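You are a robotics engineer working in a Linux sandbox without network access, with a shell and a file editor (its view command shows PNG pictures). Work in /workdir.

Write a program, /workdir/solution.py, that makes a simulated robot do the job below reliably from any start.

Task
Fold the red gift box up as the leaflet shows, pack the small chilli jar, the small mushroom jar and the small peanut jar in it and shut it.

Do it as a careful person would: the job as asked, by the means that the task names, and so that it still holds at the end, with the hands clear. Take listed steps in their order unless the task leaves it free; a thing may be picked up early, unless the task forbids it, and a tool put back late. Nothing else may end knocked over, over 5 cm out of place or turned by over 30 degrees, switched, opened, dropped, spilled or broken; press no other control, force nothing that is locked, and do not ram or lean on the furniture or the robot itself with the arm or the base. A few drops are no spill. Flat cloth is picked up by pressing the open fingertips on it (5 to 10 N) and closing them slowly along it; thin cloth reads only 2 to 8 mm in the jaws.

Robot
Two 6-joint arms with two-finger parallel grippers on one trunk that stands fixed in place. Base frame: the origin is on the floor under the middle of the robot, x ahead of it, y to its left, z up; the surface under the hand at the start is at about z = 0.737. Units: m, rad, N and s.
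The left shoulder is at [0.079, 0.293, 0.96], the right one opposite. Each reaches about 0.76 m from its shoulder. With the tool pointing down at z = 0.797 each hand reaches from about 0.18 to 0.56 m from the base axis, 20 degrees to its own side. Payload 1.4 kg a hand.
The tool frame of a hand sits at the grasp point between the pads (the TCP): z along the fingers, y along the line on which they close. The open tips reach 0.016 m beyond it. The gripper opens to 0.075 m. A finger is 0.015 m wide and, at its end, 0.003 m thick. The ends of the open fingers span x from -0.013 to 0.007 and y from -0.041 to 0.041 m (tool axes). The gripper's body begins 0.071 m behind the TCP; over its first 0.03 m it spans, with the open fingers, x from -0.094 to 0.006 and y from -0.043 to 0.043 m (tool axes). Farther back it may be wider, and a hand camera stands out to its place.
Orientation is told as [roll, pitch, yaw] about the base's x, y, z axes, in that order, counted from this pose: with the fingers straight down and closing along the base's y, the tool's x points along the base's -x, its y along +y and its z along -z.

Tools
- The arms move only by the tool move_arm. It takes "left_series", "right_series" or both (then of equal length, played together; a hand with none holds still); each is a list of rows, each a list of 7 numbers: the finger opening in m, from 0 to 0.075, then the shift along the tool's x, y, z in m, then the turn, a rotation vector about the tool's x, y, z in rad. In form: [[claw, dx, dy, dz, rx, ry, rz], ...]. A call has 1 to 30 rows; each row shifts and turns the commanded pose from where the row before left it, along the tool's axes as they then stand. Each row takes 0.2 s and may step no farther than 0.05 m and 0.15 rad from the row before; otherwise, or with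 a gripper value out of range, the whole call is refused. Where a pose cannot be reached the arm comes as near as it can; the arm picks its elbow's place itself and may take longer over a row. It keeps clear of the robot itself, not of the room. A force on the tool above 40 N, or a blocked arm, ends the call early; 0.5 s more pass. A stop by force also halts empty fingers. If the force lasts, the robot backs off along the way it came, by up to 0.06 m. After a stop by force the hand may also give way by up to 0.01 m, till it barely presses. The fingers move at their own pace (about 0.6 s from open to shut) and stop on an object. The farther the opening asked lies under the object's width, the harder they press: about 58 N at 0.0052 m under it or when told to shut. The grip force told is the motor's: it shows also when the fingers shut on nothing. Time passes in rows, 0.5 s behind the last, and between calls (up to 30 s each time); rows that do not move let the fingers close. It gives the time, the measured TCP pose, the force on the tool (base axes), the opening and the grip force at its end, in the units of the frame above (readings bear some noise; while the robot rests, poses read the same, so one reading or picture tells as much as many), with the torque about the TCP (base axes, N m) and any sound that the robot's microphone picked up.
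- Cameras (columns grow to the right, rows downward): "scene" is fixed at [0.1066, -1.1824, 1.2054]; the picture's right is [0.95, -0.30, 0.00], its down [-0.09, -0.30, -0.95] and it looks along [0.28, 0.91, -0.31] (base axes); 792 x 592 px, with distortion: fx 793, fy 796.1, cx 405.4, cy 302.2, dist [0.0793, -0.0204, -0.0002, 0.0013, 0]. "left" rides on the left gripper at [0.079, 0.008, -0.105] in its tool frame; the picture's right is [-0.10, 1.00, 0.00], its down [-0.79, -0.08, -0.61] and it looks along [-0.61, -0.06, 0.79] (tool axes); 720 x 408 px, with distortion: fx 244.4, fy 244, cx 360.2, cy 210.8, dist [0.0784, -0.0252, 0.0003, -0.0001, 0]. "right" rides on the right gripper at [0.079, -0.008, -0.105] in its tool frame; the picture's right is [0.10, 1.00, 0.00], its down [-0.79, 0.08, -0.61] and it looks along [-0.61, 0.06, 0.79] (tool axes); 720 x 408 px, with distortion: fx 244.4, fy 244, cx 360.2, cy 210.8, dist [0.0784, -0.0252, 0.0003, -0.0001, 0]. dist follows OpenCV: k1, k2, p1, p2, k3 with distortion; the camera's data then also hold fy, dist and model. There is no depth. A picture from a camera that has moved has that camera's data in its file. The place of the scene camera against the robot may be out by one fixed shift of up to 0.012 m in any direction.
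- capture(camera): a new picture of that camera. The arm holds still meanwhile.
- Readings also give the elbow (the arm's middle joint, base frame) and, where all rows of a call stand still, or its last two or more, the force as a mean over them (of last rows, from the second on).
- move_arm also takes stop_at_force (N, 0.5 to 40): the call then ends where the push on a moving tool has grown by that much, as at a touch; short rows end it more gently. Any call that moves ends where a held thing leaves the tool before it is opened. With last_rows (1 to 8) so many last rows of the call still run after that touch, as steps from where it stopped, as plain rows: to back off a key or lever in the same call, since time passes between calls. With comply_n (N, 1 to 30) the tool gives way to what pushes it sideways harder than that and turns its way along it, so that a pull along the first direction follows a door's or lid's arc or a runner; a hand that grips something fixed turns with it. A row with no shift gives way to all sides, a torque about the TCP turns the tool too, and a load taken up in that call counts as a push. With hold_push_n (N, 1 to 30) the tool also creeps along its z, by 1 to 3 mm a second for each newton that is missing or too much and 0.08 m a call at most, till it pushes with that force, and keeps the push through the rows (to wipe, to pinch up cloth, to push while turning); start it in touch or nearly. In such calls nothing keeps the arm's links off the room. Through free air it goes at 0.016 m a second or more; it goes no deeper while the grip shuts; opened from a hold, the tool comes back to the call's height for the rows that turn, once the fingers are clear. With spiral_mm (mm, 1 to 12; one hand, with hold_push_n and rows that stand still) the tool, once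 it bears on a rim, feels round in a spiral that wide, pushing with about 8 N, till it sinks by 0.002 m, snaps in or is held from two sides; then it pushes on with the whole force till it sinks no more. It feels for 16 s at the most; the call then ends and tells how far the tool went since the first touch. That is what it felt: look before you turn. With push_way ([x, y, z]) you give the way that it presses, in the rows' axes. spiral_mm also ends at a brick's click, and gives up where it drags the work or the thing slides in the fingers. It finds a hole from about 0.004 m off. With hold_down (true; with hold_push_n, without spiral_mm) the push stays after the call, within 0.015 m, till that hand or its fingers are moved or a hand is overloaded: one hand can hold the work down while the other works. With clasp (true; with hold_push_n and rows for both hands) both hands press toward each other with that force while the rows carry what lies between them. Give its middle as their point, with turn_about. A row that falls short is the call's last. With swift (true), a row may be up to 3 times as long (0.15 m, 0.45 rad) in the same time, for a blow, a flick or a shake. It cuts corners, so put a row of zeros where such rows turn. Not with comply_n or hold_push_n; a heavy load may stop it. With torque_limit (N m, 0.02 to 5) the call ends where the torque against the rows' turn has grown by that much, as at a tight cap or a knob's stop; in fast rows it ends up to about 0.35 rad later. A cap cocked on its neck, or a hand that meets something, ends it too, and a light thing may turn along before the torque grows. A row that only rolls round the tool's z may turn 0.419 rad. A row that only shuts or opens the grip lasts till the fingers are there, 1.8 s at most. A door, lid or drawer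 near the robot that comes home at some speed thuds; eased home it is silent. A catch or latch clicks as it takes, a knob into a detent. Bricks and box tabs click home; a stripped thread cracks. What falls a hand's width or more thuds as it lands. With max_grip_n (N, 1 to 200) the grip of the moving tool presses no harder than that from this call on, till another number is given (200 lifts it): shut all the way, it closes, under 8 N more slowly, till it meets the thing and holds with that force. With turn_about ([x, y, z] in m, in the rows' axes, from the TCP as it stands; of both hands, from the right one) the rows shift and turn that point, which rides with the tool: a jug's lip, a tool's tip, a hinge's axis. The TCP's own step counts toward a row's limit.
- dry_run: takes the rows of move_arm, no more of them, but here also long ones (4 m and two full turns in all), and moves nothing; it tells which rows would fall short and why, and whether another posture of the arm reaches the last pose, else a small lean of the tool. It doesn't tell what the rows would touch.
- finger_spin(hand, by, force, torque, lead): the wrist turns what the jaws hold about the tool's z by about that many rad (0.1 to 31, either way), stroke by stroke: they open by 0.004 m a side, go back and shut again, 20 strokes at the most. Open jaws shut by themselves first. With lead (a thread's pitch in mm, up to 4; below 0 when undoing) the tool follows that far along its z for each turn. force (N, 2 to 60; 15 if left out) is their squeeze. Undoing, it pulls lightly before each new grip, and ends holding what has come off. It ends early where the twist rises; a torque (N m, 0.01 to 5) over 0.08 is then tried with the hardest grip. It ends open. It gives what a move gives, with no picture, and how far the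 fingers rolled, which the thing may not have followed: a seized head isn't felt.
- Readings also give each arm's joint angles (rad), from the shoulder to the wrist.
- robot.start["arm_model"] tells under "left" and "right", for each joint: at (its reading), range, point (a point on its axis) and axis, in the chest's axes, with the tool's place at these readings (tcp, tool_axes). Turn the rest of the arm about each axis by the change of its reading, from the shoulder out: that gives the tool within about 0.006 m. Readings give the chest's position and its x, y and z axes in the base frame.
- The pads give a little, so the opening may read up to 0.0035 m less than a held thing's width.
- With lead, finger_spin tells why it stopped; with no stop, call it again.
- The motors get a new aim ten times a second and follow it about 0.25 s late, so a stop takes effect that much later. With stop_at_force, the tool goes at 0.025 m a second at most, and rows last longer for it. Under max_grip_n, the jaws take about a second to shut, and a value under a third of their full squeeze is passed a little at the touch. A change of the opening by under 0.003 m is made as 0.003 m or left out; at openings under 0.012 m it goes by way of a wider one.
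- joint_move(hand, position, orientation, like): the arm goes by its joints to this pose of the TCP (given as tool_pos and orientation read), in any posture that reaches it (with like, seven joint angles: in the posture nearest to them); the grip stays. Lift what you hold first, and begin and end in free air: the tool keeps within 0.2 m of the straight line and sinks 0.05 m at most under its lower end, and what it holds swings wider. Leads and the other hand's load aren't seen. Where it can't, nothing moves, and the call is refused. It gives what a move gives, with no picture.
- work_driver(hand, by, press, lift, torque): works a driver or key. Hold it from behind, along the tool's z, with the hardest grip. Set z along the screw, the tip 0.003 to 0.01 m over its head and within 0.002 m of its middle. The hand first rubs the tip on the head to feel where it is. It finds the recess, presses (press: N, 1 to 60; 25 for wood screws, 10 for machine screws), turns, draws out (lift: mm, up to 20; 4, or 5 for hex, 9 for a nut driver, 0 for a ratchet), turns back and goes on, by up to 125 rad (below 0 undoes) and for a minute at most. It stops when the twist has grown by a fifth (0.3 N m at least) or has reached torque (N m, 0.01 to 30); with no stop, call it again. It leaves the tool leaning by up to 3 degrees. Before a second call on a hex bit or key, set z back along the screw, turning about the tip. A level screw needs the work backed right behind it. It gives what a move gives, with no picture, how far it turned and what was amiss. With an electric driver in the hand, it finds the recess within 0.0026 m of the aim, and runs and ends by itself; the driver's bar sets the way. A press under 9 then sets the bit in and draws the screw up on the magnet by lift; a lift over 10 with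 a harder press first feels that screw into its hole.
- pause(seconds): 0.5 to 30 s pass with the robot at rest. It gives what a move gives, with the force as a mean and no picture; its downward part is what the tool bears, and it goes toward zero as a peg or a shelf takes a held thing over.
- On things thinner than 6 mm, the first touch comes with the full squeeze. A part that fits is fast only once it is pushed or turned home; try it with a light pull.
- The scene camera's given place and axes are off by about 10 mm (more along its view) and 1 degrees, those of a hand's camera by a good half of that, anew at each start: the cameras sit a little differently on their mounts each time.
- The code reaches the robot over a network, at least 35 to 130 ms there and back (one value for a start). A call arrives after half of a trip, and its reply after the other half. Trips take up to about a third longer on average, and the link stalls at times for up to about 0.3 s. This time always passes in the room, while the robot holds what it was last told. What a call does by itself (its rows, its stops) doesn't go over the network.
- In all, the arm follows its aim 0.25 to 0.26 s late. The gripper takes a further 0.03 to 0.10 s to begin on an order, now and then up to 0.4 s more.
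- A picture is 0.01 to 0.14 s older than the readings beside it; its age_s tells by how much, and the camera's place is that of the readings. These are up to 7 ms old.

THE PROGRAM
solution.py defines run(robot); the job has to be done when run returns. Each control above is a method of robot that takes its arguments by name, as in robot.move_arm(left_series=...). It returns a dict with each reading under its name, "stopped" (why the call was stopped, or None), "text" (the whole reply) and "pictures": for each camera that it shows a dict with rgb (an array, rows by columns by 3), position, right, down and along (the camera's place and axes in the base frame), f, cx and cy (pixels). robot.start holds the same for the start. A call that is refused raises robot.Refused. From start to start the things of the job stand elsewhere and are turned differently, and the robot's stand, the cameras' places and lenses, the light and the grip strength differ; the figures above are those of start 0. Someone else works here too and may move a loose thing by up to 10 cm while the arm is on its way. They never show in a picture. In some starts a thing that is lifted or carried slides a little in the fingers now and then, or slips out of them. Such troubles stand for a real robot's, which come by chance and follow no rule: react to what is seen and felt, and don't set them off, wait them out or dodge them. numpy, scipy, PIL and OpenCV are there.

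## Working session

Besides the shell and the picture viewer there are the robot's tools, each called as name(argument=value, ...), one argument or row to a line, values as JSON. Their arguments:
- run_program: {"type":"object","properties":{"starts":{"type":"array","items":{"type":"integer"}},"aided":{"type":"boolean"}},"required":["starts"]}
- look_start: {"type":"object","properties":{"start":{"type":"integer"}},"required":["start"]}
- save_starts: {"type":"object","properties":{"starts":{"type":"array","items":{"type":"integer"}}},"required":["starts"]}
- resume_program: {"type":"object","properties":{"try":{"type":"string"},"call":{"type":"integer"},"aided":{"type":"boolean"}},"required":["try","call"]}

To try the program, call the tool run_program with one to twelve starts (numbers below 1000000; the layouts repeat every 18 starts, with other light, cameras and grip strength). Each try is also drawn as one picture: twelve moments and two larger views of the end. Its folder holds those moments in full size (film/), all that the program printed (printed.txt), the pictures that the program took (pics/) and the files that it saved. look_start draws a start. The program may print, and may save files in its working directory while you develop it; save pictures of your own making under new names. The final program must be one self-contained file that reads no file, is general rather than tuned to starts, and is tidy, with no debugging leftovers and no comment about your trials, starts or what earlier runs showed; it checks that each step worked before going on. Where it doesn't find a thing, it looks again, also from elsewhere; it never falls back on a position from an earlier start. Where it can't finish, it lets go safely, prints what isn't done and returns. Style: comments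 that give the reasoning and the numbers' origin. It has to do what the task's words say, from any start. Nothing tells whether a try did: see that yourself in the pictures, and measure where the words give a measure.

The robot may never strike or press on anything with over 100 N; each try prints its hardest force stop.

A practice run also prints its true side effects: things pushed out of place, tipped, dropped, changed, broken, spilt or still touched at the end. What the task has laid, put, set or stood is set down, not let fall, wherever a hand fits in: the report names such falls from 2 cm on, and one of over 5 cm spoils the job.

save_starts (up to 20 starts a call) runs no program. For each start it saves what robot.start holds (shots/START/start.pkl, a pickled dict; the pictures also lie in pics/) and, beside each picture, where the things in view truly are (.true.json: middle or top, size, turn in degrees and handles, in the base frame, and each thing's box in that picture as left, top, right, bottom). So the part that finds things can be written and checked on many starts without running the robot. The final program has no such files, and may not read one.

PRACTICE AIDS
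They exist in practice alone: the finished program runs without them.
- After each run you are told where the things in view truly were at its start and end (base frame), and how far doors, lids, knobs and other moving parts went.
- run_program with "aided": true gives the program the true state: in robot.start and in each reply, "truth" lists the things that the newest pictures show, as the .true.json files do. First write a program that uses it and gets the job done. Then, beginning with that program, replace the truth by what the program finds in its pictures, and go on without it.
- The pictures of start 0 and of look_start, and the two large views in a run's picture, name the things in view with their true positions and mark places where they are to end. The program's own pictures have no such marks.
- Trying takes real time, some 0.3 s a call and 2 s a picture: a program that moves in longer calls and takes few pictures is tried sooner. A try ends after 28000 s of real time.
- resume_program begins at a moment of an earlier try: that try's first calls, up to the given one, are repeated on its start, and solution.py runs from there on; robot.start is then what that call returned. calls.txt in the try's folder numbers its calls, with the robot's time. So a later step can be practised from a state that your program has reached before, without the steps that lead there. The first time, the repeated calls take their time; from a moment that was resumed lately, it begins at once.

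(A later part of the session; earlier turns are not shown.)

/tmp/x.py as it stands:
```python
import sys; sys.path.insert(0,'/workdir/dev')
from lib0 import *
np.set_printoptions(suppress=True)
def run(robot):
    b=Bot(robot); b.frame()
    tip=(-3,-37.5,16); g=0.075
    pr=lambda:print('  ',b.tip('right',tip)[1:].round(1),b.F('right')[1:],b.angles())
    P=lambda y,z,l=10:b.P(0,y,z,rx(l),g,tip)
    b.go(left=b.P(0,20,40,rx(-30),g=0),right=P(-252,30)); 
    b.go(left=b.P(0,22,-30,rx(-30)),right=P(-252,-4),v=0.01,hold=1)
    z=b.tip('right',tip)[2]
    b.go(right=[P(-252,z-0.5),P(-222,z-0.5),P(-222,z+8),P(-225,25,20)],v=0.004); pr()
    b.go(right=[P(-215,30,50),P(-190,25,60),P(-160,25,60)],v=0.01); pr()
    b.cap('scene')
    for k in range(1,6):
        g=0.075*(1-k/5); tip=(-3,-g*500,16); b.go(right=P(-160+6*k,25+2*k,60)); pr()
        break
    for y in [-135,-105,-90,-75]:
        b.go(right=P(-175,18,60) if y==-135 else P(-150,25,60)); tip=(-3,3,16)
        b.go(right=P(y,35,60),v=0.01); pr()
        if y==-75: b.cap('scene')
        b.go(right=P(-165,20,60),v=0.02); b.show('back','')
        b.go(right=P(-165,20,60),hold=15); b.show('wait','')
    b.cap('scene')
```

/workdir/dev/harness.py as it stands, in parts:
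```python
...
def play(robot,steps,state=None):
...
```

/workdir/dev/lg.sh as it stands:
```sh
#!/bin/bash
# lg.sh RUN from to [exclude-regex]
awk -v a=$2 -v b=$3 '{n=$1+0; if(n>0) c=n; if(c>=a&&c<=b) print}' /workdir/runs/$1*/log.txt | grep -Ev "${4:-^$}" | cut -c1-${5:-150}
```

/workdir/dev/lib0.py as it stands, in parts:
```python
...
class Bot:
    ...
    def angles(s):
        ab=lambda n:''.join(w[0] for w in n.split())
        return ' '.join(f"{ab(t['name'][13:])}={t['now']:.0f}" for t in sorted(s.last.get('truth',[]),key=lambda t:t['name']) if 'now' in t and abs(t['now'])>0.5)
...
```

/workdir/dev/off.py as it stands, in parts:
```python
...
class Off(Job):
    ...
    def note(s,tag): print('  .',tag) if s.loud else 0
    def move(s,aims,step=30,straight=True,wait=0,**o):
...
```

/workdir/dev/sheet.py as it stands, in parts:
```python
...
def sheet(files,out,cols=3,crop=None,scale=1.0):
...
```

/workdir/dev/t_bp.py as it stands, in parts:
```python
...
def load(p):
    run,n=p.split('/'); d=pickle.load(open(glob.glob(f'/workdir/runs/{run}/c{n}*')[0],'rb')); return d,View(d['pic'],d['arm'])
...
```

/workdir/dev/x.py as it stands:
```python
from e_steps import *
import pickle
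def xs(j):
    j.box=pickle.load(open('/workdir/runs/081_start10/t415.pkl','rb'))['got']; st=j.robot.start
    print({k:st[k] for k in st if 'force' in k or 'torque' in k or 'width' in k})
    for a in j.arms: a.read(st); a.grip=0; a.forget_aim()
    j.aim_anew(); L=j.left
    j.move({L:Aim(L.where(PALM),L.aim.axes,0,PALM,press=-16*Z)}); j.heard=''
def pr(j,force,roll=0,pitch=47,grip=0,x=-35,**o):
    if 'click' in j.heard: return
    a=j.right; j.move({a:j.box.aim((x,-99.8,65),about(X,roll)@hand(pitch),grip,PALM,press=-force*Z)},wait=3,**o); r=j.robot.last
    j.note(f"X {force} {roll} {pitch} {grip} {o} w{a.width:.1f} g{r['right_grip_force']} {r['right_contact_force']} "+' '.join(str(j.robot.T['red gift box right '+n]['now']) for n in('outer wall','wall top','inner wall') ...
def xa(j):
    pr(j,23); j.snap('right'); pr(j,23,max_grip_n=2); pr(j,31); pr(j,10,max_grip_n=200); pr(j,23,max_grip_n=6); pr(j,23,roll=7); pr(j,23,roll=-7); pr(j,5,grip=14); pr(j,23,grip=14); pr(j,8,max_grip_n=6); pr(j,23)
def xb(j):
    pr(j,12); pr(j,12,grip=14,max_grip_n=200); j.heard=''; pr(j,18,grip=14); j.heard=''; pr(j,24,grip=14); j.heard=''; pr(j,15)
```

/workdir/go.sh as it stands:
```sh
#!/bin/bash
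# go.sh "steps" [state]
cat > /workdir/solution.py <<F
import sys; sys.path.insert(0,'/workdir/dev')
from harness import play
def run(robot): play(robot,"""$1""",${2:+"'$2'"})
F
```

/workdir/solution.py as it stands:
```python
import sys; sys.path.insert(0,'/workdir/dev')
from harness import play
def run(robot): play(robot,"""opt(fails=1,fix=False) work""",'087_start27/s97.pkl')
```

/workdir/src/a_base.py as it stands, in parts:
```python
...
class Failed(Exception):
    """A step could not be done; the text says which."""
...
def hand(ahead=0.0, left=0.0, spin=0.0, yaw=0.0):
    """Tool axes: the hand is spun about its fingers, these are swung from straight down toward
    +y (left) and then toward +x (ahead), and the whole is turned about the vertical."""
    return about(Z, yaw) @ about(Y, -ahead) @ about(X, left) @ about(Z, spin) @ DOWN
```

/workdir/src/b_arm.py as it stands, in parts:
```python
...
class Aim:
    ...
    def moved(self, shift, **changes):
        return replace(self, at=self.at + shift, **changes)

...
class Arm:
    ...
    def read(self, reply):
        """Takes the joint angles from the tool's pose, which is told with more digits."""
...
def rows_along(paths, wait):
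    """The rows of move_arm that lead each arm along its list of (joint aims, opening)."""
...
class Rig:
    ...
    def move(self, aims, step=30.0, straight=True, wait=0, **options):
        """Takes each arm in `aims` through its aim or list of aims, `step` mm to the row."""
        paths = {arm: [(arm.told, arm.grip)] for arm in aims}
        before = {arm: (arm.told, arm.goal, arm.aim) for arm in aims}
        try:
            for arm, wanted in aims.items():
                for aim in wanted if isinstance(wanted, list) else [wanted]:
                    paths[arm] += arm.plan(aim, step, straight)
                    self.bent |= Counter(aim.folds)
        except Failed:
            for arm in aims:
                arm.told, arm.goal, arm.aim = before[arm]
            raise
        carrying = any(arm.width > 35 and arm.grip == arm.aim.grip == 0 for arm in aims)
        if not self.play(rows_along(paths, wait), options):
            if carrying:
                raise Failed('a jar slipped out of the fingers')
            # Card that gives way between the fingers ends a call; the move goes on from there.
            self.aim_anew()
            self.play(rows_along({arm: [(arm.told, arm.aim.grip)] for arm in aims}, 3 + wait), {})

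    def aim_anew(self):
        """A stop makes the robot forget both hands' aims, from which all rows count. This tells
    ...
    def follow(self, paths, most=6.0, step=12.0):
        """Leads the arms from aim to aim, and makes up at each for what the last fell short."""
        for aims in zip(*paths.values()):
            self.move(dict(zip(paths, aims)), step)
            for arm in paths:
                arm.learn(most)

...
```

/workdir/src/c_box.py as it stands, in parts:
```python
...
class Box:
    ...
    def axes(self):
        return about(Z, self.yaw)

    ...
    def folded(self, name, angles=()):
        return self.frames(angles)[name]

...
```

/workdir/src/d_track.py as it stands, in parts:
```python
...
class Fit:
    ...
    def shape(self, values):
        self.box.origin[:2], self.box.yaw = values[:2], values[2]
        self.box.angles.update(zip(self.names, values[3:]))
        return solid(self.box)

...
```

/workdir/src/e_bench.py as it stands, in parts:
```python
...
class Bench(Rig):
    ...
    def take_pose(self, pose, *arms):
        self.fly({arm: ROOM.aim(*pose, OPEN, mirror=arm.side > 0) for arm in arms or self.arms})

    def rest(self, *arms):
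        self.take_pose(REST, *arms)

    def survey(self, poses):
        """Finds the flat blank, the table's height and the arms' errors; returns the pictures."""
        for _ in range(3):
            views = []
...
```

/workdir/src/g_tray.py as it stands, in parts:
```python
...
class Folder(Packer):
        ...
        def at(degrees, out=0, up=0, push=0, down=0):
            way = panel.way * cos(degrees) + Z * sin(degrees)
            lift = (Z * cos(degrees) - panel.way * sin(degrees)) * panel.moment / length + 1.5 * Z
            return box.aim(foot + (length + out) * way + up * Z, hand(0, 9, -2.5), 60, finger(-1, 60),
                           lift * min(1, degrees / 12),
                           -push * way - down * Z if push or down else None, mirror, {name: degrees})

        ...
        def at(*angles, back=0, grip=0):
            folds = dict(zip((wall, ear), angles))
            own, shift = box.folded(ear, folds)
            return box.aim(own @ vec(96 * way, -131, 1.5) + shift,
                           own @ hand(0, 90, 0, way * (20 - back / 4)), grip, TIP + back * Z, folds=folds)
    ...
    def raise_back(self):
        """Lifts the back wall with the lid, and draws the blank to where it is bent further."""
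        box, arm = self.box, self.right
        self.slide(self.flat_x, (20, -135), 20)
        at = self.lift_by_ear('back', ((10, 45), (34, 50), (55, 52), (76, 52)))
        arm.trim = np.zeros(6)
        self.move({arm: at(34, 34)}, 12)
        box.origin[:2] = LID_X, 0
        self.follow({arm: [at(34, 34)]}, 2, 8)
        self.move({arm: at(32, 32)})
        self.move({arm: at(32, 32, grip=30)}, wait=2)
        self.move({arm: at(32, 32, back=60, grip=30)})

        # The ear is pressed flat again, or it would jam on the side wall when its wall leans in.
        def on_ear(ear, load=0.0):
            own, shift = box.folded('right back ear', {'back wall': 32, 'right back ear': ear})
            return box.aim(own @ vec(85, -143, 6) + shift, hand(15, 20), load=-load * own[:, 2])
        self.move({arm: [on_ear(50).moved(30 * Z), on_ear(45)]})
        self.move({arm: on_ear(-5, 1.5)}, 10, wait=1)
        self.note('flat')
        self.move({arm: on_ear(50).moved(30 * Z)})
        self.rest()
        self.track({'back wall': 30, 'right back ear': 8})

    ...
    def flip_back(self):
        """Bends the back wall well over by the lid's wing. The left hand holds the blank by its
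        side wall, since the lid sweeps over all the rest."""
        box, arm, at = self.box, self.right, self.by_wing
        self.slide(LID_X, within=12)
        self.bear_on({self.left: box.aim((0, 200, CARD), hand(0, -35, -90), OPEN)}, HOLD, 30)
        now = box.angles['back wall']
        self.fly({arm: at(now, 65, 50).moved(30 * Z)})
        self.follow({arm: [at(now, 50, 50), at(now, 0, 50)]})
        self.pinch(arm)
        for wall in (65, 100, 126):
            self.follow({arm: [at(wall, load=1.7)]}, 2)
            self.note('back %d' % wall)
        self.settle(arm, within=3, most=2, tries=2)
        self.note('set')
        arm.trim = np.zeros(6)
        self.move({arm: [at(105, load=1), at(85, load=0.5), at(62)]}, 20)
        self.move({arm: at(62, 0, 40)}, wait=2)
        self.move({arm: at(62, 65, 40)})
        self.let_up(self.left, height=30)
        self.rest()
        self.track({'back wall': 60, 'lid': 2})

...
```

```bash
cd /workdir; cat > /tmp/e.py <<'E'
import sys; sys.path.insert(0,'dev'); from ed import sub
s=open('src/g_tray.py').read()
a=s.index("\n        # The ear is pressed flat again"); b=s.index("        self.rest()",a)
s=s[:a]+s[b:]
open('src/g_tray.py','w').write(s)
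sub('g_tray',"{'back wall': 30, 'right back ear': 8}","{'back wall': 32, 'right back ear': 26}")
sub('g_tray','''        now = box.angles['back wall']
        self.fly({arm: at(now, 65, 50).moved(30 * Z)})''','''        now = box.angles['back wall']

        # The ear is pressed flat again, or it would jam on the side wall when its wall leans in.
        def on_ear(ear, load=0.0):
            own, shift = box.folded('right back ear', {'back wall': now - 3, 'right back ear': ear})
            return box.aim(own @ vec(80, -144, 6) + shift, hand(15, 20), load=-load * own[:, 2])
        self.fly({arm: on_ear(42).moved(30 * Z)})
        self.follow({arm: [on_ear(42), on_ear(-4, 1.5)]})
        self.note('flat')
        self.fly({arm: on_ear(42).moved(vec(0, -30, 30))}, True)
        self.fly({arm: at(now, 65, 50).moved(30 * Z)})''')
sub('g_tray',"{'back wall': 60, 'lid': 2}","{'back wall': 60, 'lid': 2, 'right back ear': 9}")
E
python3 /tmp/e.py;  python3 dev/off.py "flip_back" X=316 bw=33 rbe=26 far=4
```

```text
flip_back:127  L:liw/f--1=-0
flip_back:127  L:liw/f-2=-2
flip_back:135  R:rbe/f32=-7
flip_back:137  R:rbe/f24=-6
```

resume_program(
  try="087_start27",
  call=97,
  aided=true,
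)

```text
start 27: the program ran to its end; ended at 601 s after 346 calls; force stops 0; side effects: none; picture: runs/089_start27/film.png
truly, at the start (base frame, m): red gift box middle [0.366, -0.178, 0.741], turned -110.0 degrees; small chilli jar middle [0.498, 0.197, 0.759], turned -8.0 degrees; red gift box inside top [0.37, -0.179, 0.743], turned -110.0 degrees; small mushroom jar middle [0.588, 0.056, 0.759], turned 87.0 degrees; small peanut jar middle [0.452, -0.625, 0.759], turned -142.0 degrees; red gift box right outer wall middle [0.321, -0.306, 0.741], turned to 0.0 degrees (shut 90.0, open 0.0); red gift box right front ear middle [0.236, -0.267, 0.741], turned to -0.0 degrees (shut 90.0, open 0.0); red gift box right wall top middle [0.309, -0.34, 0.741], turned to 0.0 degrees (shut 90.0, open 0.0); red gift box front wall middle [0.278, -0.146, 0.741], turned to 0.0 degrees (shut 90.0, open 0.0); red gift box right inner wall middle [0.297, -0.373, 0.741], turned to 0.0 degrees (shut 90.0, open 0.0); red gift box right back ear middle [0.411, -0.329, 0.741], turned to 0.0 degrees (shut 90.0, open 0.0); red gift box back wall middle [0.455, -0.209, 0.741], turned to -0.0 degrees (shut 90.0, open 0.0); red gift box right lid wing middle [0.504, -0.35, 0.741], turned to 0.0 degrees (shut 90.0, open 0.0); red gift box left front ear middle [0.322, -0.027, 0.741], turned to -0.0 degrees (shut 90.0, open 0.0); red gift box left outer wall middle [0.412, -0.049, 0.741], turned to 0.0 degrees (shut 90.0, open 0.0); red gift box lid middle [0.542, -0.24, 0.741], turned to -0.0 degrees (shut 90.0, open 0.0)
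truly, at the end (base frame, m): red gift box middle [0.419, 0.004, 0.741], turned -90.0 degrees; small chilli jar middle [0.615, 0.187, 0.759], turned -6.0 degrees; red gift box inside top [0.423, 0.004, 0.743], turned -90.0 degrees; small peanut jar middle [0.488, -0.64, 0.759], turned -143.0 degrees; red gift box left lid wing middle [0.483, 0.12, 0.867], turned to 0.0 degrees (shut 90.0, open 0.0); red gift box left wall top middle [0.42, 0.104, 0.806], turned to 90.7 degrees (shut 90.0, open 0.0); red gift box left outer wall middle [0.42, 0.107, 0.774], turned to 89.6 degrees (shut 90.0, open 0.0); red gift box left inner wall middle [0.419, 0.1, 0.774], turned to 88.6 degrees (shut 90.0, open 0.0); red gift box tuck flap middle [0.483, 0.003, 0.955], turned to -0.0 degrees (shut 90.0, open 0.0); red gift box lid middle [0.482, 0.003, 0.866], turned to 0.1 degrees (shut 90.0, open 0.0); red gift box front wall middle [0.357, 0.004, 0.773], turned to 89.1 degrees (shut 90.0, open 0.0); red gift box back wall middle [0.481, 0.003, 0.774], turned to 89.2 degrees (shut 90.0, open 0.0); gift paper carton middle [0.805, -0.669, 0.84], turned -92.0 degrees; red gift box right wall top middle [0.418, -0.096, 0.806], turned to 87.8 degrees (shut 90.0, open 0.0); red gift box right inner wall middle [0.418, -0.093, 0.774], turned to 91.6 degrees (shut 90.0, open 0.0); red gift box right lid wing middle [0.481, -0.113, 0.867], turned to 1.2 degrees (shut 90.0, open 0.0)
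truly, parts that move: red gift box right outer wall turns from 90 (shut) to 0 (open) degrees: 0 at the start, -2.5 to 90.4 on the way, 89.6 at the end; red gift box right front ear turns from 90 (shut) to 0 (open) degrees: -0 at the start, -2.3 to 171.9 on the way, 89.5 at the end; red gift box right wall top turns from 90 (shut) to 0 (open) degrees: 0 at the start, -0.1 to 99.3 on the way, 87.8 at the end; red gift box front wall turns from 90 (shut) to 0 (open) degrees: 0 at the start, 0 to 136.9 on the way, 89.1 at the end; red gift box right inner wall turns from 90 (shut) to 0 (open) degrees: 0 at the start, 0 to 106.9 on the way, 91.6 at the end; red gift box right back ear turns from 90 (shut) to 0 (open) degrees: 0 at the start, -2.3 to 172 on the way, 89.5 at the end; red gift box back wall turns from 90 (shut) to 0 (open) degrees: -0 at the start, -0.2 to 89.5 on the way, 89.2 at the end; red gift box right lid wing turns from 90 (shut) to 0 (open) degrees: 0 at the start, -5 to 14.4 on the way, 1.2 at the end
Could not crease the back wall: the fingers missed the card. Trying again.
147 fail the fingers missed the card flip_back:140 pinch:104 Le(0,1,3)F(0,-1,-27) Re(0,0,-0)F(1,1,-0) bw=25 rbe=10
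Could not pack the jars: the hand has no jar. Trying again.
442 fail the hand has no jar pack:142 pick:73 check_hold:78 Le(-0,3,4)F(-0,-2,-3) Re(16,12,-1)F(-9,-4,4)
stopped before fails 443 877
```

```bash
cd /workdir; dev/lg.sh 089_start27 136 182 "" 130; grep "track" runs/089_start27/log.txt | cut -c1-100 | sed -n 7,20p; dev/lg.sh 089_start27 430 443
```

```text
136 track (312,2,-1) e(-1.1,0.3,-0.1) bw=32 rbe=25/28 1.0s
136 == crease the back wall t=93/166 bw=33 rbe=28 box(1,-0,0,0,0)
142 flat Le(0,1,3)F(0,-1,-27) Re(-1,0,-1)F(1,0,-2) bw=29 rbe=-2
147 pinch 0.0 Re(0,0,-0)F(1,1,-0) bw=25 rbe=10
147 fail the fingers missed the card flip_back:140 pinch:104 Le(0,1,3)F(0,-1,-27) Re(0,0,-0)F(1,1,-0) bw=25 rbe=10
157 track (312,2,-1) e(-0.9,0.7,-0.1) bw=24 rbe=9/10 rlw=-2/-2 0.9s
157 == crease the back wall t=131/196
163 flat Le(-1,-1,2)F(0,-1,-26) Re(0,-0,0)F(1,0,-2) bw=24 rbe=-2
168 pinch 2.0 Re(-1,1,0)F(1,0,-0) rbe=10 rlw=14
169 back 65 Re(1,0,-1)F(-2,1,-0) bw=66 l=5 low=-2 rlw=6
170 back 100 Re(-0,1,-0)F(-2,1,-2) low=0 rlw=-2
171 back 126 Re(1,1,2)F(-0,0,-1) rbe=5 row=-2 rwt=2 rlw=-5
171 set
178 track (312,2,-1) e(-0.9,0.2,-0.0) bw=55 l=3 rbe=8/10 rlw=1/1 1.4s
178 == fold the front wall t=187/233 bw=57 l=0 rbe=10 row=0 rlw=1
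227 track (412,4,2) e(-1.1,0.1,0.1) fw=58/58 bw=51/52 l=1 rfe=49/46 rbe=7/10 rlw=-0/1 0.9s
251 track (387,-1,0) e(-0.7,-0.1,-0.1) fw=68 bw=50 l=2 rfe=9/11 rbe=6/10 rlw=0/1 1.4s
282 track (386,-1,0) e(-1.4,0.2,0.0) fw=62 bw=37 l=3 rfe=88/88 rbe=91/88 rlw=0/1 1.6s
313 track (387,-0,-0) e(-0.9,-0.4,-0.3) fw=61 bw=38 l=3 lfe=86/88 lbe=93/89 rlw=0/1 1.3s
329 track (391,1,-2) e(-0.7,-1.8,-0.3) fw=60/61 bw=87/89 l=3/0 rlw=1/1 0.7s
348 track (391,3,-2) e(-0.2,-0.3,-0.4) fw=88/87 bw=88/89 l=2/0 rlw=1/1 0.7s
360 track (391,5,-2) e(0.9,0.3,-0.3) fw=88/87 bw=88/89 l=1/0 rwt=22 rlw=0/1 0.6s
386 track (395,5,-0) e(0.6,-0.8,0.2) fw=88/86 bw=87/88 l=2/0 rlw=-0/1 0.4s
399 track (396,2,-0) e(1.0,-3.2,-0.0) fw=88/87 bw=88/88 l=1/0 lwt=20 rlw=0/1 0.7s
428 track (422,15,0) e(8.9,17.7,0.8) fw=87/89 bw=86/89 l=4/0 rlw=2/1 2.1s
434 track (420,4,-0) e(3.2,-0.2,0.4) l=1 rlw=1/1 2.6s
434 track (420,4,-0) e(3.2,-0.2,0.4) l=1 rlw=1/1 2.6s
434 == pack the jars t=866/588 fw=89 low=90 lwt=91 liw=89 rwt=88 box(-3,0,0,-0,0)
437 jar seen [7.4 4.2 0. ] Re(28,25,-2)F(-2,-8,-6)
442 jar 0.0 Re(16,12,-1)F(-9,-4,4)
442 fail the hand has no jar pack:142 pick:73 check_hold:78 Le(-0,3,4)F(-0,-2,-3) Re(16,12,-1)F(-9,-4,4)
stopped before fails 443 877
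```

```bash
cd /workdir; dev/lg.sh 089_start27 400 428 "raise" 130; ls runs/089_start27/pics | tail -4; python3 - <<'E'
import pickle,glob,sys,cv2,numpy as np
sys.path[:0]=['dev','src']
import harness
ims=[]
for n in (437,443):
    c=pickle.load(open(glob.glob(f'runs/089_start27/c{n}_*')[0],'rb')); im=c['pic']['rgb'][...,::-1]
    ims.append(cv2.resize(im,(int(im.shape[1]*408/im.shape[0]),408)))
    if c['arm']: a=c['arm']; print(np.degrees(a.q),np.degrees(a.told),np.degrees(a.limits),a.aim.at,a.aim.axes[:,2])
cv2.imwrite('out/a.png',np.hstack(ims))
E
tail -12 runs/089_start27/calls.txt
```

```text
407 roll 55.4 55.0 Le(0,3,3)F(2,-3,-5) low=90 lwt=54 liw=13
408 roll 58.0 58.1 Le(1,3,-1)F(1,-1,-4) lwt=89
409 roll 49.7 47.6 Le(3,4,4)F(2,-2,-5) lwt=100 liw=25
410 roll 41.7 41.7 Le(4,2,5)F(0,-1,-2) liw=42
411 roll 39.0 40.2 Le(5,0,6)F(0,-1,-3) liw=53
    ## 412 move_arm 559.3 stopped in row 3 (left hand): the held thing left the tool; the commanded pose is now the measured one
    ## 415 move_arm 562.7 stopped in row 2 (left hand): the held thing left the tool; the commanded pose is now the measured one
415 roll 18.3 Le(6,-0,2)F(-2,-1,1) lwt=80 liw=100 box(4,1,0,-1,1)
    ## heard: click, click
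416 seat shut 9.4 Le(-4,1,1)F(2,-1,-2) box(6,-1,0,-2,1)
417 seat 9.4 Le(-1,-1,5)F(3,-1,-24) lwt=88 liw=92
418 seat open Le(-1,-3,5)F(2,-0,-23) lwt=90 liw=89
420 seat 8.6 Le(-2,0,4)F(2,-1,-17) Re(1,2,7)F(0,-1,-25)
421 seat open Re(0,3,7)F(2,0,-27)
428 track (422,15,0) e(8.9,17.7,0.8) fw=87/89 bw=86/89 l=4/0 rlw=2/1 2.1s
485_right.json
485_right.png
491_scene.json
491_scene.png
[-39.3  29.8 124.6 -25.2  82.2   9.4] [-40.   28.2 122.  -16.3  90.2  -1.3] [[-148.  -88.    2.  -88.    2. -118.]
 [ 173.  118.  175.   88.  178.  118.]] [ 413.8 -597.6  811. ] [ 0.5 -0.5 -0.7]
432 588.2 s move_arm
433 588.3 s capture
434 588.3 s capture
435 594.0 s move_arm
436 594.7 s move_arm
437 594.8 s capture
438 596.0 s move_arm
439 597.2 s move_arm
440 598.0 s move_arm
441 598.7 s move_arm
442 600.5 s move_arm
443 600.6 s capture
```

View /workdir/out/a.png

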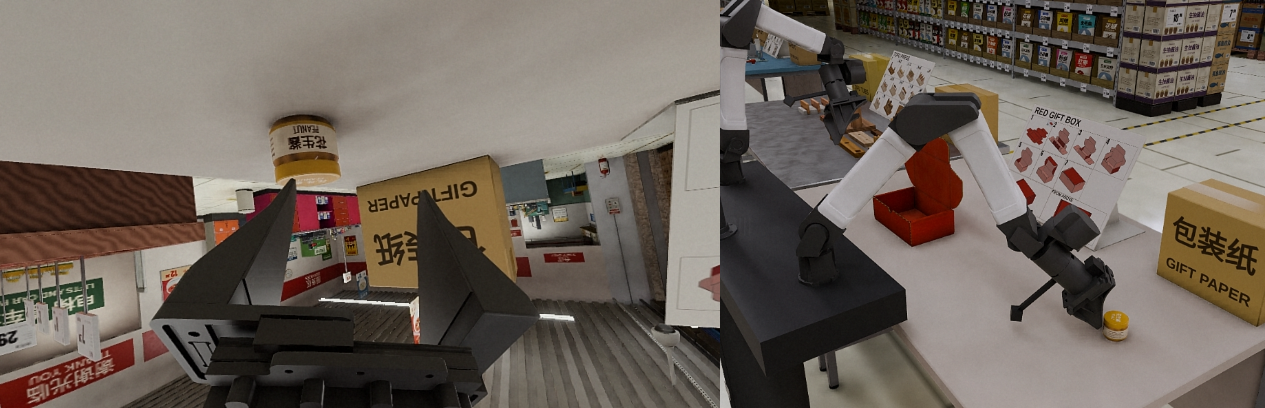

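```bash
cd /workdir
cat > /tmp/e.py <<'E'
import sys; sys.path.insert(0,'dev'); from ed import sub
s=open('src/g_tray.py').read()
a=s.index("\n        # The ear is pressed flat again"); b=s.index("        self.fly({arm: at(now, 65, 50)",a)
s=s[:a]+s[b:]
open('src/g_tray.py','w').write(s)
sub('g_tray','''        for wall in (65, 100, 126):
''','''        for wall in (65, 90, 110):  # beyond that the bent ear jams on the side wall
''')
sub('g_tray','''[at(105, load=1), at(85, load=0.5), at(62)]}, 20)
        self.move({arm: at(62, 0, 40)}, wait=2)
        self.move({arm: at(62, 65, 40)})''','''[at(95, load=1), at(75, load=0.5), at(55)]}, 20)
        self.move({arm: at(55, 0, 40)}, wait=2)
        self.move({arm: at(55, 65, 40)})''')
sub('g_tray',"{'back wall': 60, 'lid': 2, 'right back ear': 9}","{'back wall': 49, 'lid': 2}")
sub('b_arm','''        if not self.play(rows_along(paths, wait), options):
            if carrying:
                raise Failed('a jar slipped out of the fingers')
            # Card that gives way between the fingers ends a call; the move goes on from there.
            self.aim_anew()
            self.play(rows_along({arm: [(arm.told, arm.aim.grip)] for arm in aims}, 3 + wait), {})
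''','''        rows = rows_along(paths, wait)
        for _ in range(6):
            if self.play(rows, options):
                return
            if carrying:
                raise Failed('a jar slipped out of the fingers')
            # Card that gives way between the fingers ends a call; the move goes on from there.
            self.aim_anew()
            rows = rows_along({arm: [(arm.told, arm.aim.grip)] for arm in aims}, 3 + wait)
        raise Failed('the fingers keep losing their hold')
''')
sub('e_bench','''    def rest(self, *arms):
        self.take_pose(REST, *arms)
''','''    def rest(self, *arms):
        self.take_pose(REST, *arms)
        if any(np.abs(arm.told - arm.motors).max() > 0.05 for arm in arms or self.arms):
            self.note('resync')
            self.aim_anew()  # in free air, friction leaves a joint no more than 0.03 rad off
''')
E
python3 /tmp/e.py; ./go.sh "opt(fails=3,fix=False) work"
```

```text
(no output)
```

run_program(
  starts=[19,35,28,29],
  aided=true,
)

```text
start 19: the program ran to its end; ended at 944 s after 674 calls; force stops 2, the hardest at 40 N; side effects: none; picture: runs/090_start19/film.png
truly, at the start (base frame, m): red gift box middle [0.379, 0.052, 0.749], turned -111.0 degrees; small chilli jar middle [0.373, 0.349, 0.767], turned 21.0 degrees; red gift box inside top [0.383, 0.051, 0.751], turned -111.0 degrees; small mushroom jar middle [0.726, 0.118, 0.767], turned -60.0 degrees; small peanut jar middle [0.432, -0.334, 0.767], turned 82.0 degrees; red gift box front wall middle [0.292, 0.087, 0.749], turned to 0.0 degrees (shut 90.0, open 0.0); red gift box left front ear middle [0.34, 0.205, 0.749], turned to -0.0 degrees (shut 90.0, open 0.0); red gift box right wall top middle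 [0.316, -0.108, 0.749], turned to 0.0 degrees (shut 90.0, open 0.0); red gift box right inner wall middle [0.303, -0.14, 0.749], turned to 0.0 degrees (shut 90.0, open 0.0); red gift box right outer wall middle [0.329, -0.074, 0.749], turned to 0.0 degrees (shut 90.0, open 0.0); red gift box left outer wall middle [0.429, 0.179, 0.749], turned to 0.0 degrees (shut 90.0, open 0.0); red gift box left wall top middle [0.442, 0.212, 0.749], turned to 0.0 degrees (shut 90.0, open 0.0); red gift box right front ear middle [0.246, -0.032, 0.749], turned to -0.0 degrees (shut 90.0, open 0.0); red gift box right back ear middle [0.419, -0.1, 0.749], turned to 0.0 degrees (shut 90.0, open 0.0); red gift box left inner wall middle [0.455, 0.245, 0.749], turned to 0.0 degrees (shut 90.0, open 0.0); red gift box back wall middle [0.467, 0.018, 0.749], turned to -0.0 degrees (shut 90.0, open 0.0)
truly, at the end (base frame, m): red gift box middle [0.434, 0.128, 0.749], turned -93.0 degrees; small chilli jar middle [0.456, 0.175, 0.77], turned 12.0 degrees; red gift box inside top [0.438, 0.127, 0.751], turned -93.0 degrees; small mushroom jar middle [0.416, 0.123, 0.77], turned -49.0 degrees; red gift box back wall middle [0.495, 0.124, 0.782], turned to 90.7 degrees (shut 90.0, open 0.0); red gift box right wall top middle [0.428, 0.027, 0.815], turned to 89.6 degrees (shut 90.0, open 0.0); red gift box right lid wing middle [0.425, 0.036, 0.805], turned to 90.0 degrees (shut 90.0, open 0.0); red gift box right outer wall middle [0.428, 0.024, 0.782], turned to 89.6 degrees (shut 90.0, open 0.0); red gift box lid middle [0.436, 0.127, 0.828], turned to 75.8 degrees (shut 90.0, open 0.0); red gift box left outer wall middle [0.44, 0.231, 0.782], turned to 89.6 degrees (shut 90.0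, open 0.0); red gift box left lid wing middle [0.435, 0.22, 0.805], turned to 89.9 degrees (shut 90.0, open 0.0); red gift box left wall top middle [0.439, 0.228, 0.815], turned to 90.4 degrees (shut 90.0, open 0.0); red gift box left front ear middle [0.405, 0.229, 0.781], turned to 89.5 degrees (shut 90.0, open 0.0); red gift box front wall middle [0.372, 0.131, 0.782], turned to 89.7 degrees (shut 90.0, open 0.0); red gift box tuck flap middle [0.377, 0.131, 0.813], turned to 100.5 degrees (shut 90.0, open 0.0)
truly, parts that move: red gift box front wall turns from 90 (shut) to 0 (open) degrees: 0 at the start, 0 to 137 on the way, 89.7 at the end; red gift box left front ear turns from 90 (shut) to 0 (open) degrees: -0 at the start, -3.5 to 172 on the way, 89.5 at the end; red gift box right wall top turns from 90 (shut) to 0 (open) degrees: 0 at the start, -0.4 to 99.7 on the way, 89.6 at the end; red gift box right inner wall turns from 90 (shut) to 0 (open) degrees: 0 at the start, 0 to 106.3 on the way, 89.8 at the end; red gift box right outer wall turns from 90 (shut) to 0 (open) degrees: 0 at the start, -4.2 to 90.4 on the way, 89.6 at the end; red gift box left outer wall turns from 90 (shut) to 0 (open) degrees: 0 at the start, -0.1 to 90.4 on the way, 89.6 at the end; red gift box left wall top turns from 90 (shut) to 0 (open) degrees: 0 at the start, -0.3 to 99.3 on the way, 90.4 at the end; red gift box right front ear turns from 90 (shut) to 0 (open) degrees: -0 at the start, -2.6 to 172 on the way, 89.5 at the end
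Could not fold the left ears in: a move ended early: stopped in row 3 (left hand): the force on the tool passed its limit at 40 N (the readings are from after the stop); the commanded pose is now the measured one. Trying again.
281 fail a move ended early: stopped in row 3 (left hand): the force on the tool passed its limit at 40 N (the readings are from after the stop); the commanded fold_ears:205 hop:83 fly:308 move:249 Le(-5,-3,16)F(3,-1,-2) Re(5,8,10)F(1,1,-29) fw=61 lfe=89
Could not fold the left ears in: a move ended early: stopped in row 3 (left hand): the force on the tool passed its limit at 40 N (the readings are from after the stop); the commanded pose is now the measured one. Trying again.
298 fail a move ended early: stopped in row 3 (left hand): the force on the tool passed its limit at 40 N (the readings are from after the stop); the commanded fold_ears:205 hop:83 fly:308 move:249 Le(-1,1,15)F(1,-2,-2) Re(-0,5,9)F(1,1,-28) box(1,3,0,0,0)
Could not fold the right wall: the walls slipped back. Trying again.
362 fail the walls slipped back right_side:377 draw_front:272 Le(-0,-1,0)F(-1,1,-17) Re(-1,1,-0)F(0,-1,1) fw=84 bw=87 rbe=88 box(-1,-1,0,1,0)
Could not shut the lid: the right hand does not reach [393. 145. 863.]. Trying again.
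673 fail the right hand does not reach [393. 145. 863.] tuck:132 move:240 plan:162 Le(1,-1,2)F(-0,0,-14) Re(4,5,3)F(0,0,0) box(-6,1,0,0,0)
stopped before fails 674 1613

start 35: the program ran to its end; ended at 264 s after 210 calls; force stops 0; side effects: none; picture: runs/090_start35/film.png
truly, at the start (base frame, m): red gift box middle [0.252, -0.152, 0.746], turned -94.0 degrees; small chilli jar middle [0.243, 0.198, 0.764], turned 48.0 degrees; red gift box inside top [0.256, -0.153, 0.748], turned -94.0 degrees; small mushroom jar middle [0.437, 0.044, 0.764], turned 142.0 degrees; small peanut jar middle [0.316, -0.466, 0.764], turned -3.0 degrees; red gift box left wall top middle [0.264, 0.019, 0.746], turned to 0.0 degrees (shut 90.0, open 0.0); red gift box left inner wall middle [0.267, 0.054, 0.746], turned to 0.0 degrees (shut 90.0, open 0.0); red gift box right back ear middle [0.335, -0.286, 0.746], turned to 0.0 degrees (shut 90.0, open 0.0); red gift box left outer wall middle [0.262, -0.017, 0.746], turned to 0.0 degrees (shut 90.0, open 0.0); red gift box right outer wall middle [0.242, -0.288, 0.746], turned to 0.0 degrees (shut 90.0, open 0.0); red gift box right wall top middle [0.239, -0.324, 0.746], turned to 0.0 degrees (shut 90.0, open 0.0); red gift box left back ear middle [0.354, -0.032, 0.746], turned to 0.0 degrees (shut 90.0, open 0.0); red gift box right inner wall middle [0.237, -0.359, 0.746], turned to 0.0 degrees (shut 90.0, open 0.0); red gift box right lid wing middle [0.43, -0.282, 0.746], turned to 0.0 degrees (shut 90.0, open 0.0); red gift box left front ear middle [0.169, -0.018, 0.746], turned to -0.0 degrees (shut 90.0, open 0.0); red gift box back wall middle [0.346, -0.159, 0.746], turned to -0.0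 degrees (shut 90.0, open 0.0)
truly, at the end (base frame, m): red gift box middle [0.402, -0.006, 0.746], turned -92.0 degrees; small chilli jar middle [0.381, 0.398, 0.764], turned 153.0 degrees; red gift box inside top [0.406, -0.006, 0.748], turned -92.0 degrees; small mushroom jar middle [0.605, 0.18, 0.764], turned 162.0 degrees; small peanut jar middle [0.316, -0.466, 0.764], turned -3.0 degrees; red gift box right front ear middle [0.304, -0.126, 0.759], turned to 27.5 degrees (shut 90.0, open 0.0); red gift box right wall top middle [0.395, -0.177, 0.746], turned to -0.1 degrees (shut 90.0, open 0.0); red gift box right inner wall middle [0.393, -0.213, 0.746], turned to 0.1 degrees (shut 90.0, open 0.0); red gift box right outer wall middle [0.396, -0.141, 0.746], turned to 0.0 degrees (shut 90.0, open 0.0); red gift box right back ear middle [0.473, -0.133, 0.776], turned to 26.8 degrees (shut 90.0, open 0.0); red gift box front wall middle [0.308, -0.002, 0.746], turned to 0.0 degrees (shut 90.0, open 0.0); red gift box left wall top middle [0.408, 0.166, 0.746], turned to -0.1 degrees (shut 90.0, open 0.0); red gift box left inner wall middle [0.41, 0.201, 0.746], turned to 0.1 degrees (shut 90.0, open 0.0); red gift box left outer wall middle [0.407, 0.13, 0.746], turned to 0.0 degrees (shut 90.0, open 0.0); red gift box left front ear middle [0.314, 0.125, 0.746], turned to 0.6 degrees (shut 90.0, open 0.0); red gift box left back ear middle [0.491, 0.118, 0.767], turned to 0.0 degrees (shut 90.0, open 0.0)
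truly, parts that move: red gift box left wall top turns from 90 (shut) to 0 (open) degrees: 0 at the start, -0.3 to 1.2 on the way, -0.1 at the end; red gift box left inner wall turns from 90 (shut) to 0 (open) degrees: 0 at the start, 0 to 1.8 on the way, 0.1 at the end; red gift box right back ear turns from 90 (shut) to 0 (open) degrees: 0 at the start, 0 to 61.2 on the way, 26.8 at the end; red gift box left outer wall turns from 90 (shut) to 0 (open) degrees: 0 at the start, -2.7 to 0.8 on the way, 0 at the end; red gift box right outer wall turns from 90 (shut) to 0 (open) degrees: 0 at the start, -4.5 to 0.3 on the way, 0 at the end; red gift box right wall top turns from 90 (shut) to 0 (open) degrees: 0 at the start, -0.2 to 4.1 on the way, -0.1 at the end; red gift box left back ear turns from 90 (shut) to 0 (open) degrees: 0 at the start, 0 to 0 on the way, 0 at the end; red gift box right inner wall turns from 90 (shut) to 0 (open) degrees: 0 at the start, 0 to 0.2 on the way, 0.1 at the end
Could not fold the front wall: a move ended early: right hand out of reach, approached as far as the arm can: row 1 (row 1: the arm would meet the robot's body; short by 0.005 m and 0.017 rad). Trying again.
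190 fail a move ended early: right hand out of reach, approached as far as the arm can: row 1 (row 1: the arm would meet the robot's body; short by 0.005 m and raise_front:148 lift_by_ear:80 pinch:104 move:249 Le(-0,2,2)F(0,-1,-26) Re(9,-1,3)F(-1,4,-4) bw=43 rfe=37
195 fail a move ended early: right hand out of reach, approached as far as the arm can: row 1 (row 1: the arm would meet the robot's body; short by 0.005 m and raise_front:148 lift_by_ear:80 pinch:104 move:249 Le(6,-6,8)F(0,-0,-3) Re(18,6,-4)F(-8,-15,9) rfe=28
202 fail a move ended early: right hand out of reach, approached as far as the arm can: row 1 (row 1: the arm would meet the robot's body; short by 0.005 m and raise_front:148 lift_by_ear:80 pinch:104 move:249 Le(-1,-1,-2)F(0,1,2) Re(18,6,-2)F(-9,-15,8)
Failed("a move ended early: right hand out of reach, approached as far as the arm can: row 2 (row 2: the arm would meet the robot's body; short by 0.014 m and 0.0 rad)") [('work', 210), ('recover', 114), ('recover', 189), ('back_off', 167), ('move', 249), ('play', 283)]
209 fail Le(-3,-1,-1)F(0,1,1) Re(19,8,-5)F(-13,-21,12)

start 28: the program ran to its end; ended at 774 s after 484 calls; force stops 0; side effects: none; picture: runs/090_start28/film.png
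truly, at the start (base frame, m): red gift box middle [0.465, 0.117, 0.746], turned -120.0 degrees; small chilli jar middle [0.67, 0.375, 0.764], turned -90.0 degrees; red gift box inside top [0.469, 0.115, 0.747], turned -120.0 degrees; small mushroom jar middle [0.54, 0.442, 0.764], turned -132.0 degrees; small peanut jar middle [0.468, -0.259, 0.764], turned -10.0 degrees; red gift box right inner wall middle [0.36, -0.061, 0.746], turned to 0.0 degrees (shut 90.0, open 0.0); red gift box right wall top middle [0.378, -0.031, 0.746], turned to 0.0 degrees (shut 90.0, open 0.0); red gift box right front ear middle [0.321, 0.055, 0.746], turned to -0.0 degrees (shut 90.0, open 0.0); red gift box right outer wall middle [0.397, 0.0, 0.746], turned to 0.0 degrees (shut 90.0, open 0.0); red gift box right back ear middle [0.481, -0.039, 0.746], turned to 0.0 degrees (shut 90.0, open 0.0); red gift box front wall middle [0.385, 0.165, 0.746], turned to 0.0 degrees (shut 90.0, open 0.0); red gift box right lid wing middle [0.568, -0.078, 0.746], turned to 0.0 degrees (shut 90.0, open 0.0); red gift box back wall middle [0.547, 0.07, 0.746], turned to -0.0 degrees (shut 90.0, open 0.0); red gift box left front ear middle [0.45, 0.274, 0.746], turned to -0.0 degrees (shut 90.0, open 0.0); red gift box lid middle [0.626, 0.023, 0.746], turned to -0.0 degrees (shut 90.0, open 0.0)
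truly, at the end (base frame, m): red gift box middle [0.411, -0.001, 0.746], turned -90.0 degrees; small chilli jar middle [0.67, 0.375, 0.764], turned -90.0 degrees; small mushroom jar middle [0.54, 0.442, 0.764], turned -132.0 degrees; small peanut jar middle [0.552, -0.344, 0.764], turned -21.0 degrees; red gift box left lid wing middle [0.474, 0.116, 0.872], turned to 0.0 degrees (shut 90.0, open 0.0); red gift box right lid wing middle [0.474, -0.117, 0.872], turned to 2.2 degrees (shut 90.0, open 0.0); red gift box left wall top middle [0.41, 0.099, 0.811], turned to 89.9 degrees (shut 90.0, open 0.0); red gift box right wall top middle [0.411, -0.101, 0.811], turned to 91.3 degrees (shut 90.0, open 0.0); red gift box left outer wall middle [0.41, 0.103, 0.779], turned to 89.6 degrees (shut 90.0, open 0.0); red gift box left back ear middle [0.445, 0.099, 0.778], turned to 89.5 degrees (shut 90.0, open 0.0); red gift box left inner wall middle [0.41, 0.095, 0.779], turned to 89.5 degrees (shut 90.0, open 0.0); red gift box right outer wall middle [0.411, -0.104, 0.779], turned to 89.6 degrees (shut 90.0, open 0.0); red gift box left front ear middle [0.375, 0.099, 0.778], turned to 89.5 degrees (shut 90.0, open 0.0); red gift box right back ear middle [0.446, -0.101, 0.778], turned to 89.5 degrees (shut 90.0, open 0.0); red gift box right inner wall middle [0.411, -0.097, 0.779], turned to 88.1 degrees (shut 90.0, open 0.0); red gift box tuck flap middle [0.476, 0.0, 0.96], turned to -0.0 degrees (shut 90.0, open 0.0)
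truly, parts that move: red gift box right inner wall turns from 90 (shut) to 0 (open) degrees: 0 at the start, 0 to 107.4 on the way, 88.1 at the end; red gift box right wall top turns from 90 (shut) to 0 (open) degrees: 0 at the start, -0.1 to 97.7 on the way, 91.3 at the end; red gift box right front ear turns from 90 (shut) to 0 (open) degrees: -0 at the start, -2.6 to 171.9 on the way, 89.5 at the end; red gift box right outer wall turns from 90 (shut) to 0 (open) degrees: 0 at the start, -5.6 to 90.4 on the way, 89.6 at the end; red gift box right back ear turns from 90 (shut) to 0 (open) degrees: 0 at the start, 0 to 172 on the way, 89.5 at the end; red gift box front wall turns from 90 (shut) to 0 (open) degrees: 0 at the start, 0 to 136.9 on the way, 89 at the end; red gift box right lid wing turns from 90 (shut) to 0 (open) degrees: 0 at the start, -2.5 to 14.7 on the way, 2.2 at the end; red gift box back wall turns from 90 (shut) to 0 (open) degrees: -0 at the start, -0.2 to 89 on the way, 89 at the end
Could not pack the jars: the peanut jar is no longer where it was. Trying again.
395 fail the peanut jar is no longer where it was pack:142 pick:68 Le(-1,0,0)F(0,0,0) Re(1,0,1)F(0,-0,-0)
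425 fail the peanut jar is no longer where it was pack:142 pick:68 Le(-0,1,-1)F(0,-0,-0) Re(0,-1,0)F(1,1,-1)
454 fail the peanut jar is no longer where it was pack:142 pick:68 Le(-0,1,-2)F(0,-0,-0) Re(0,-2,-0)F(0,0,-0) box(0,3,0,0,0)
Failed('a jar was not found') [('work', 210), ('recover', 114), ('recover', 194), ('seek_jars', 56), ('seek_jars', 39)]
483 fail Le(0,1,0)F(1,-1,-1) Re(1,-2,-0)F(1,1,-1) box(0,1,0,-0,0)

start 29: the program ran to its end; ended at 631 s after 457 calls; force stops 1, the hardest at 40 N; side effects: giftbox right side is still touched; giftbox right inner is still touched; giftbox left side is still touched; giftbox right roll is still touched; picture: runs/090_start29/film.png
truly, at the start (base frame, m): red gift box middle [0.441, -0.157, 0.735], turned -113.0 degrees; small chilli jar middle [0.446, 0.192, 0.753], turned 92.0 degrees; red gift box inside top [0.444, -0.159, 0.736], turned -113.0 degrees; small mushroom jar middle [0.659, 0.085, 0.753], turned 166.0 degrees; small peanut jar middle [0.325, -0.524, 0.753], turned -92.0 degrees; red gift box right front ear middle [0.306, -0.239, 0.735], turned to -0.0 degrees (shut 90.0, open 0.0); red gift box right outer wall middle [0.388, -0.283, 0.735], turned to 0.0 degrees (shut 90.0, open 0.0); red gift box right wall top middle [0.374, -0.316, 0.735], turned to 0.0 degrees (shut 90.0, open 0.0); red gift box front wall middle [0.354, -0.121, 0.735], turned to 0.0 degrees (shut 90.0, open 0.0); red gift box right inner wall middle [0.361, -0.348, 0.735], turned to 0.0 degrees (shut 90.0, open 0.0); red gift box left front ear middle [0.404, -0.004, 0.735], turned to -0.0 degrees (shut 90.0, open 0.0); red gift box right back ear middle [0.477, -0.311, 0.735], turned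 to 0.0 degrees (shut 90.0, open 0.0); red gift box back wall middle [0.528, -0.194, 0.735], turned to -0.0 degrees (shut 90.0, open 0.0); red gift box left outer wall middle [0.493, -0.032, 0.735], turned to 0.0 degrees (shut 90.0, open 0.0); red gift box left wall top middle [0.507, 0.001, 0.735], turned to 0.0 degrees (shut 90.0, open 0.0); red gift box left inner wall middle [0.521, 0.034, 0.735], turned to 0.0 degrees (shut 90.0, open 0.0)
truly, at the end (base frame, m): red gift box middle [0.397, 0.001, 0.735], turned -90.0 degrees; small chilli jar middle [0.549, 0.333, 0.753], turned 100.0 degrees; red gift box inside top [0.401, 0.001, 0.736], turned -90.0 degrees; small mushroom jar middle [0.624, 0.187, 0.753], turned 176.0 degrees; small peanut jar middle [0.325, -0.524, 0.753], turned -92.0 degrees; red gift box right outer wall middle [0.398, -0.102, 0.768], turned to 90.3 degrees (shut 90.0, open 0.0); red gift box right inner wall middle [0.398, -0.095, 0.768], turned to 89.3 degrees (shut 90.0, open 0.0); red gift box left inner wall middle [0.397, 0.075, 0.792], turned to 64.1 degrees (shut 90.0, open 0.0); red gift box right back ear middle [0.434, -0.099, 0.768], turned to 89.9 degrees (shut 90.0, open 0.0); red gift box left wall top middle [0.397, 0.107, 0.802], turned to 52.1 degrees (shut 90.0, open 0.0); red gift box right wall top middle [0.398, -0.098, 0.8], turned to 91.2 degrees (shut 90.0, open 0.0); red gift box right front ear middle [0.363, -0.099, 0.767], turned to 89.9 degrees (shut 90.0, open 0.0); red gift box left outer wall middle [0.397, 0.107, 0.768], turned to 85.5 degrees (shut 90.0, open 0.0); red gift box left front ear middle [0.362, 0.101, 0.767], turned to 89.1 degrees (shut 90.0, open 0.0); red gift box left lid wing middle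 [0.464, 0.118, 0.861], turned to 0.0 degrees (shut 90.0, open 0.0); red gift box front wall middle [0.334, 0.001, 0.767], turned to 87.5 degrees (shut 90.0, open 0.0)
truly, parts that move: red gift box right front ear turns from 90 (shut) to 0 (open) degrees: -0 at the start, -2.9 to 172 on the way, 89.9 at the end; red gift box right outer wall turns from 90 (shut) to 0 (open) degrees: 0 at the start, -5.7 to 90.4 on the way, 90.3 at the end; red gift box right wall top turns from 90 (shut) to 0 (open) degrees: 0 at the start, -0.2 to 99.3 on the way, 91.2 at the end; red gift box front wall turns from 90 (shut) to 0 (open) degrees: 0 at the start, 0 to 137 on the way, 87.5 at the end; red gift box right inner wall turns from 90 (shut) to 0 (open) degrees: 0 at the start, 0 to 108.1 on the way, 89.3 at the end; red gift box left front ear turns from 90 (shut) to 0 (open) degrees: -0 at the start, -4 to 172 on the way, 89.1 at the end; red gift box right back ear turns from 90 (shut) to 0 (open) degrees: 0 at the start, 0 to 172 on the way, 89.9 at the end; red gift box back wall turns from 90 (shut) to 0 (open) degrees: -0 at the start, -0.3 to 87.4 on the way, 86.7 at the end
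Could not move the jars aside: the chilli jar is no longer where it was. Trying again.
18 fail the chilli jar is no longer where it was clear_table:129 park:120 pick:68 Le(1,0,1)F(0,-0,-1) Re(-2,-6,2)F(-1,0,2)
Could not fold the left wall: a move ended early: stopped in row 2 (left hand): the force on the tool passed its limit at 40 N (the readings are from after the stop); the commanded pose is now the measured one. Trying again.
435 fail a move ended early: stopped in row 2 (left hand): the force on the tool passed its limit at 40 N (the readings are from after the stop); the commanded left_side:383 fold_side:353 seat_side:330 press_home:344 Le(1,-4,10)F(5,-2,-24) Re(3,-0,8)F(3,2,-21) low=90 lwt=68 liw=112 box(6,-2,1,-1,1)
TypeError("can't multiply sequence by non-int of type 'numpy.bool'") [('work', 205), ('left_side', 383), ('fold_side', 352), ('roll_side', 315)]
456 fail Le(-0,2,-1)F(-0,-1,1) Re(-2,1,4)F(3,1,-20) low=86 rbe=90 rwt=91 riw=89
```

```bash
cd /workdir; cat > dev/p.py <<'E'
import pickle,glob,sys,cv2,numpy as np
sys.path[:0]=['/workdir/dev','/workdir/src']
import harness,common
ims=[]
for a in sys.argv[1:]:
    run,n=a.split('/')[:2]
    c=pickle.load(open(glob.glob(f'/workdir/runs/{run}*/c{int(n):03d}_*')[0],'rb')); im=c['pic']['rgb'][...,::-1]
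    if a.count('/')>1: x,y,w=map(int,a.split('/')[2].split(',')); im=cv2.resize(im[y:y+int(w*408/720),x:x+w],(720,408),interpolation=cv2.INTER_CUBIC)
    im=cv2.resize(im,(int(im.shape[1]*408/im.shape[0]),408)); ims.append(np.pad(im,((0,0),(0,720-im.shape[1]),(0,0))))
common.sheet(ims,'/workdir/out/a.png',cols=2)
E
dev/lg.sh 090_start19 266 282 "" 140; python3 dev/p.py 090_start19/282/200,130,450 090_start35/191/150,130,450
```

```text
272 ear 30 Le(0,-2,-0)F(1,1,3) Re(0,-0,2)F(0,1,-26) fw=90 lfe=15 row=2 box(2,-1,0,0,3)
273 ear 60 Le(-6,3,-2)F(1,-1,0) lfe=37
274 ear 90 Le(5,-2,2)F(-0,-1,1) fw=77 lfe=92 row=-0 box(2,-0,0,0,0)
275 ear 120 Le(-1,0,-2)F(-0,-1,0) fw=69 lfe=123
276 ear 150 Le(-2,2,-2)F(-0,-1,-0) fw=64 lfe=156
277 ear 176 Le(3,2,2)F(-1,-1,-1) fw=59 lfe=172
    ## 281 move_arm 391.9 stopped in row 3 (left hand): the force on the tool passed its limit at 40 N (the readings are from after the 
281 fail a move ended early: stopped in row 3 (left hand): the force on the tool passed its limit at 40 N (the readings are from after the s
```

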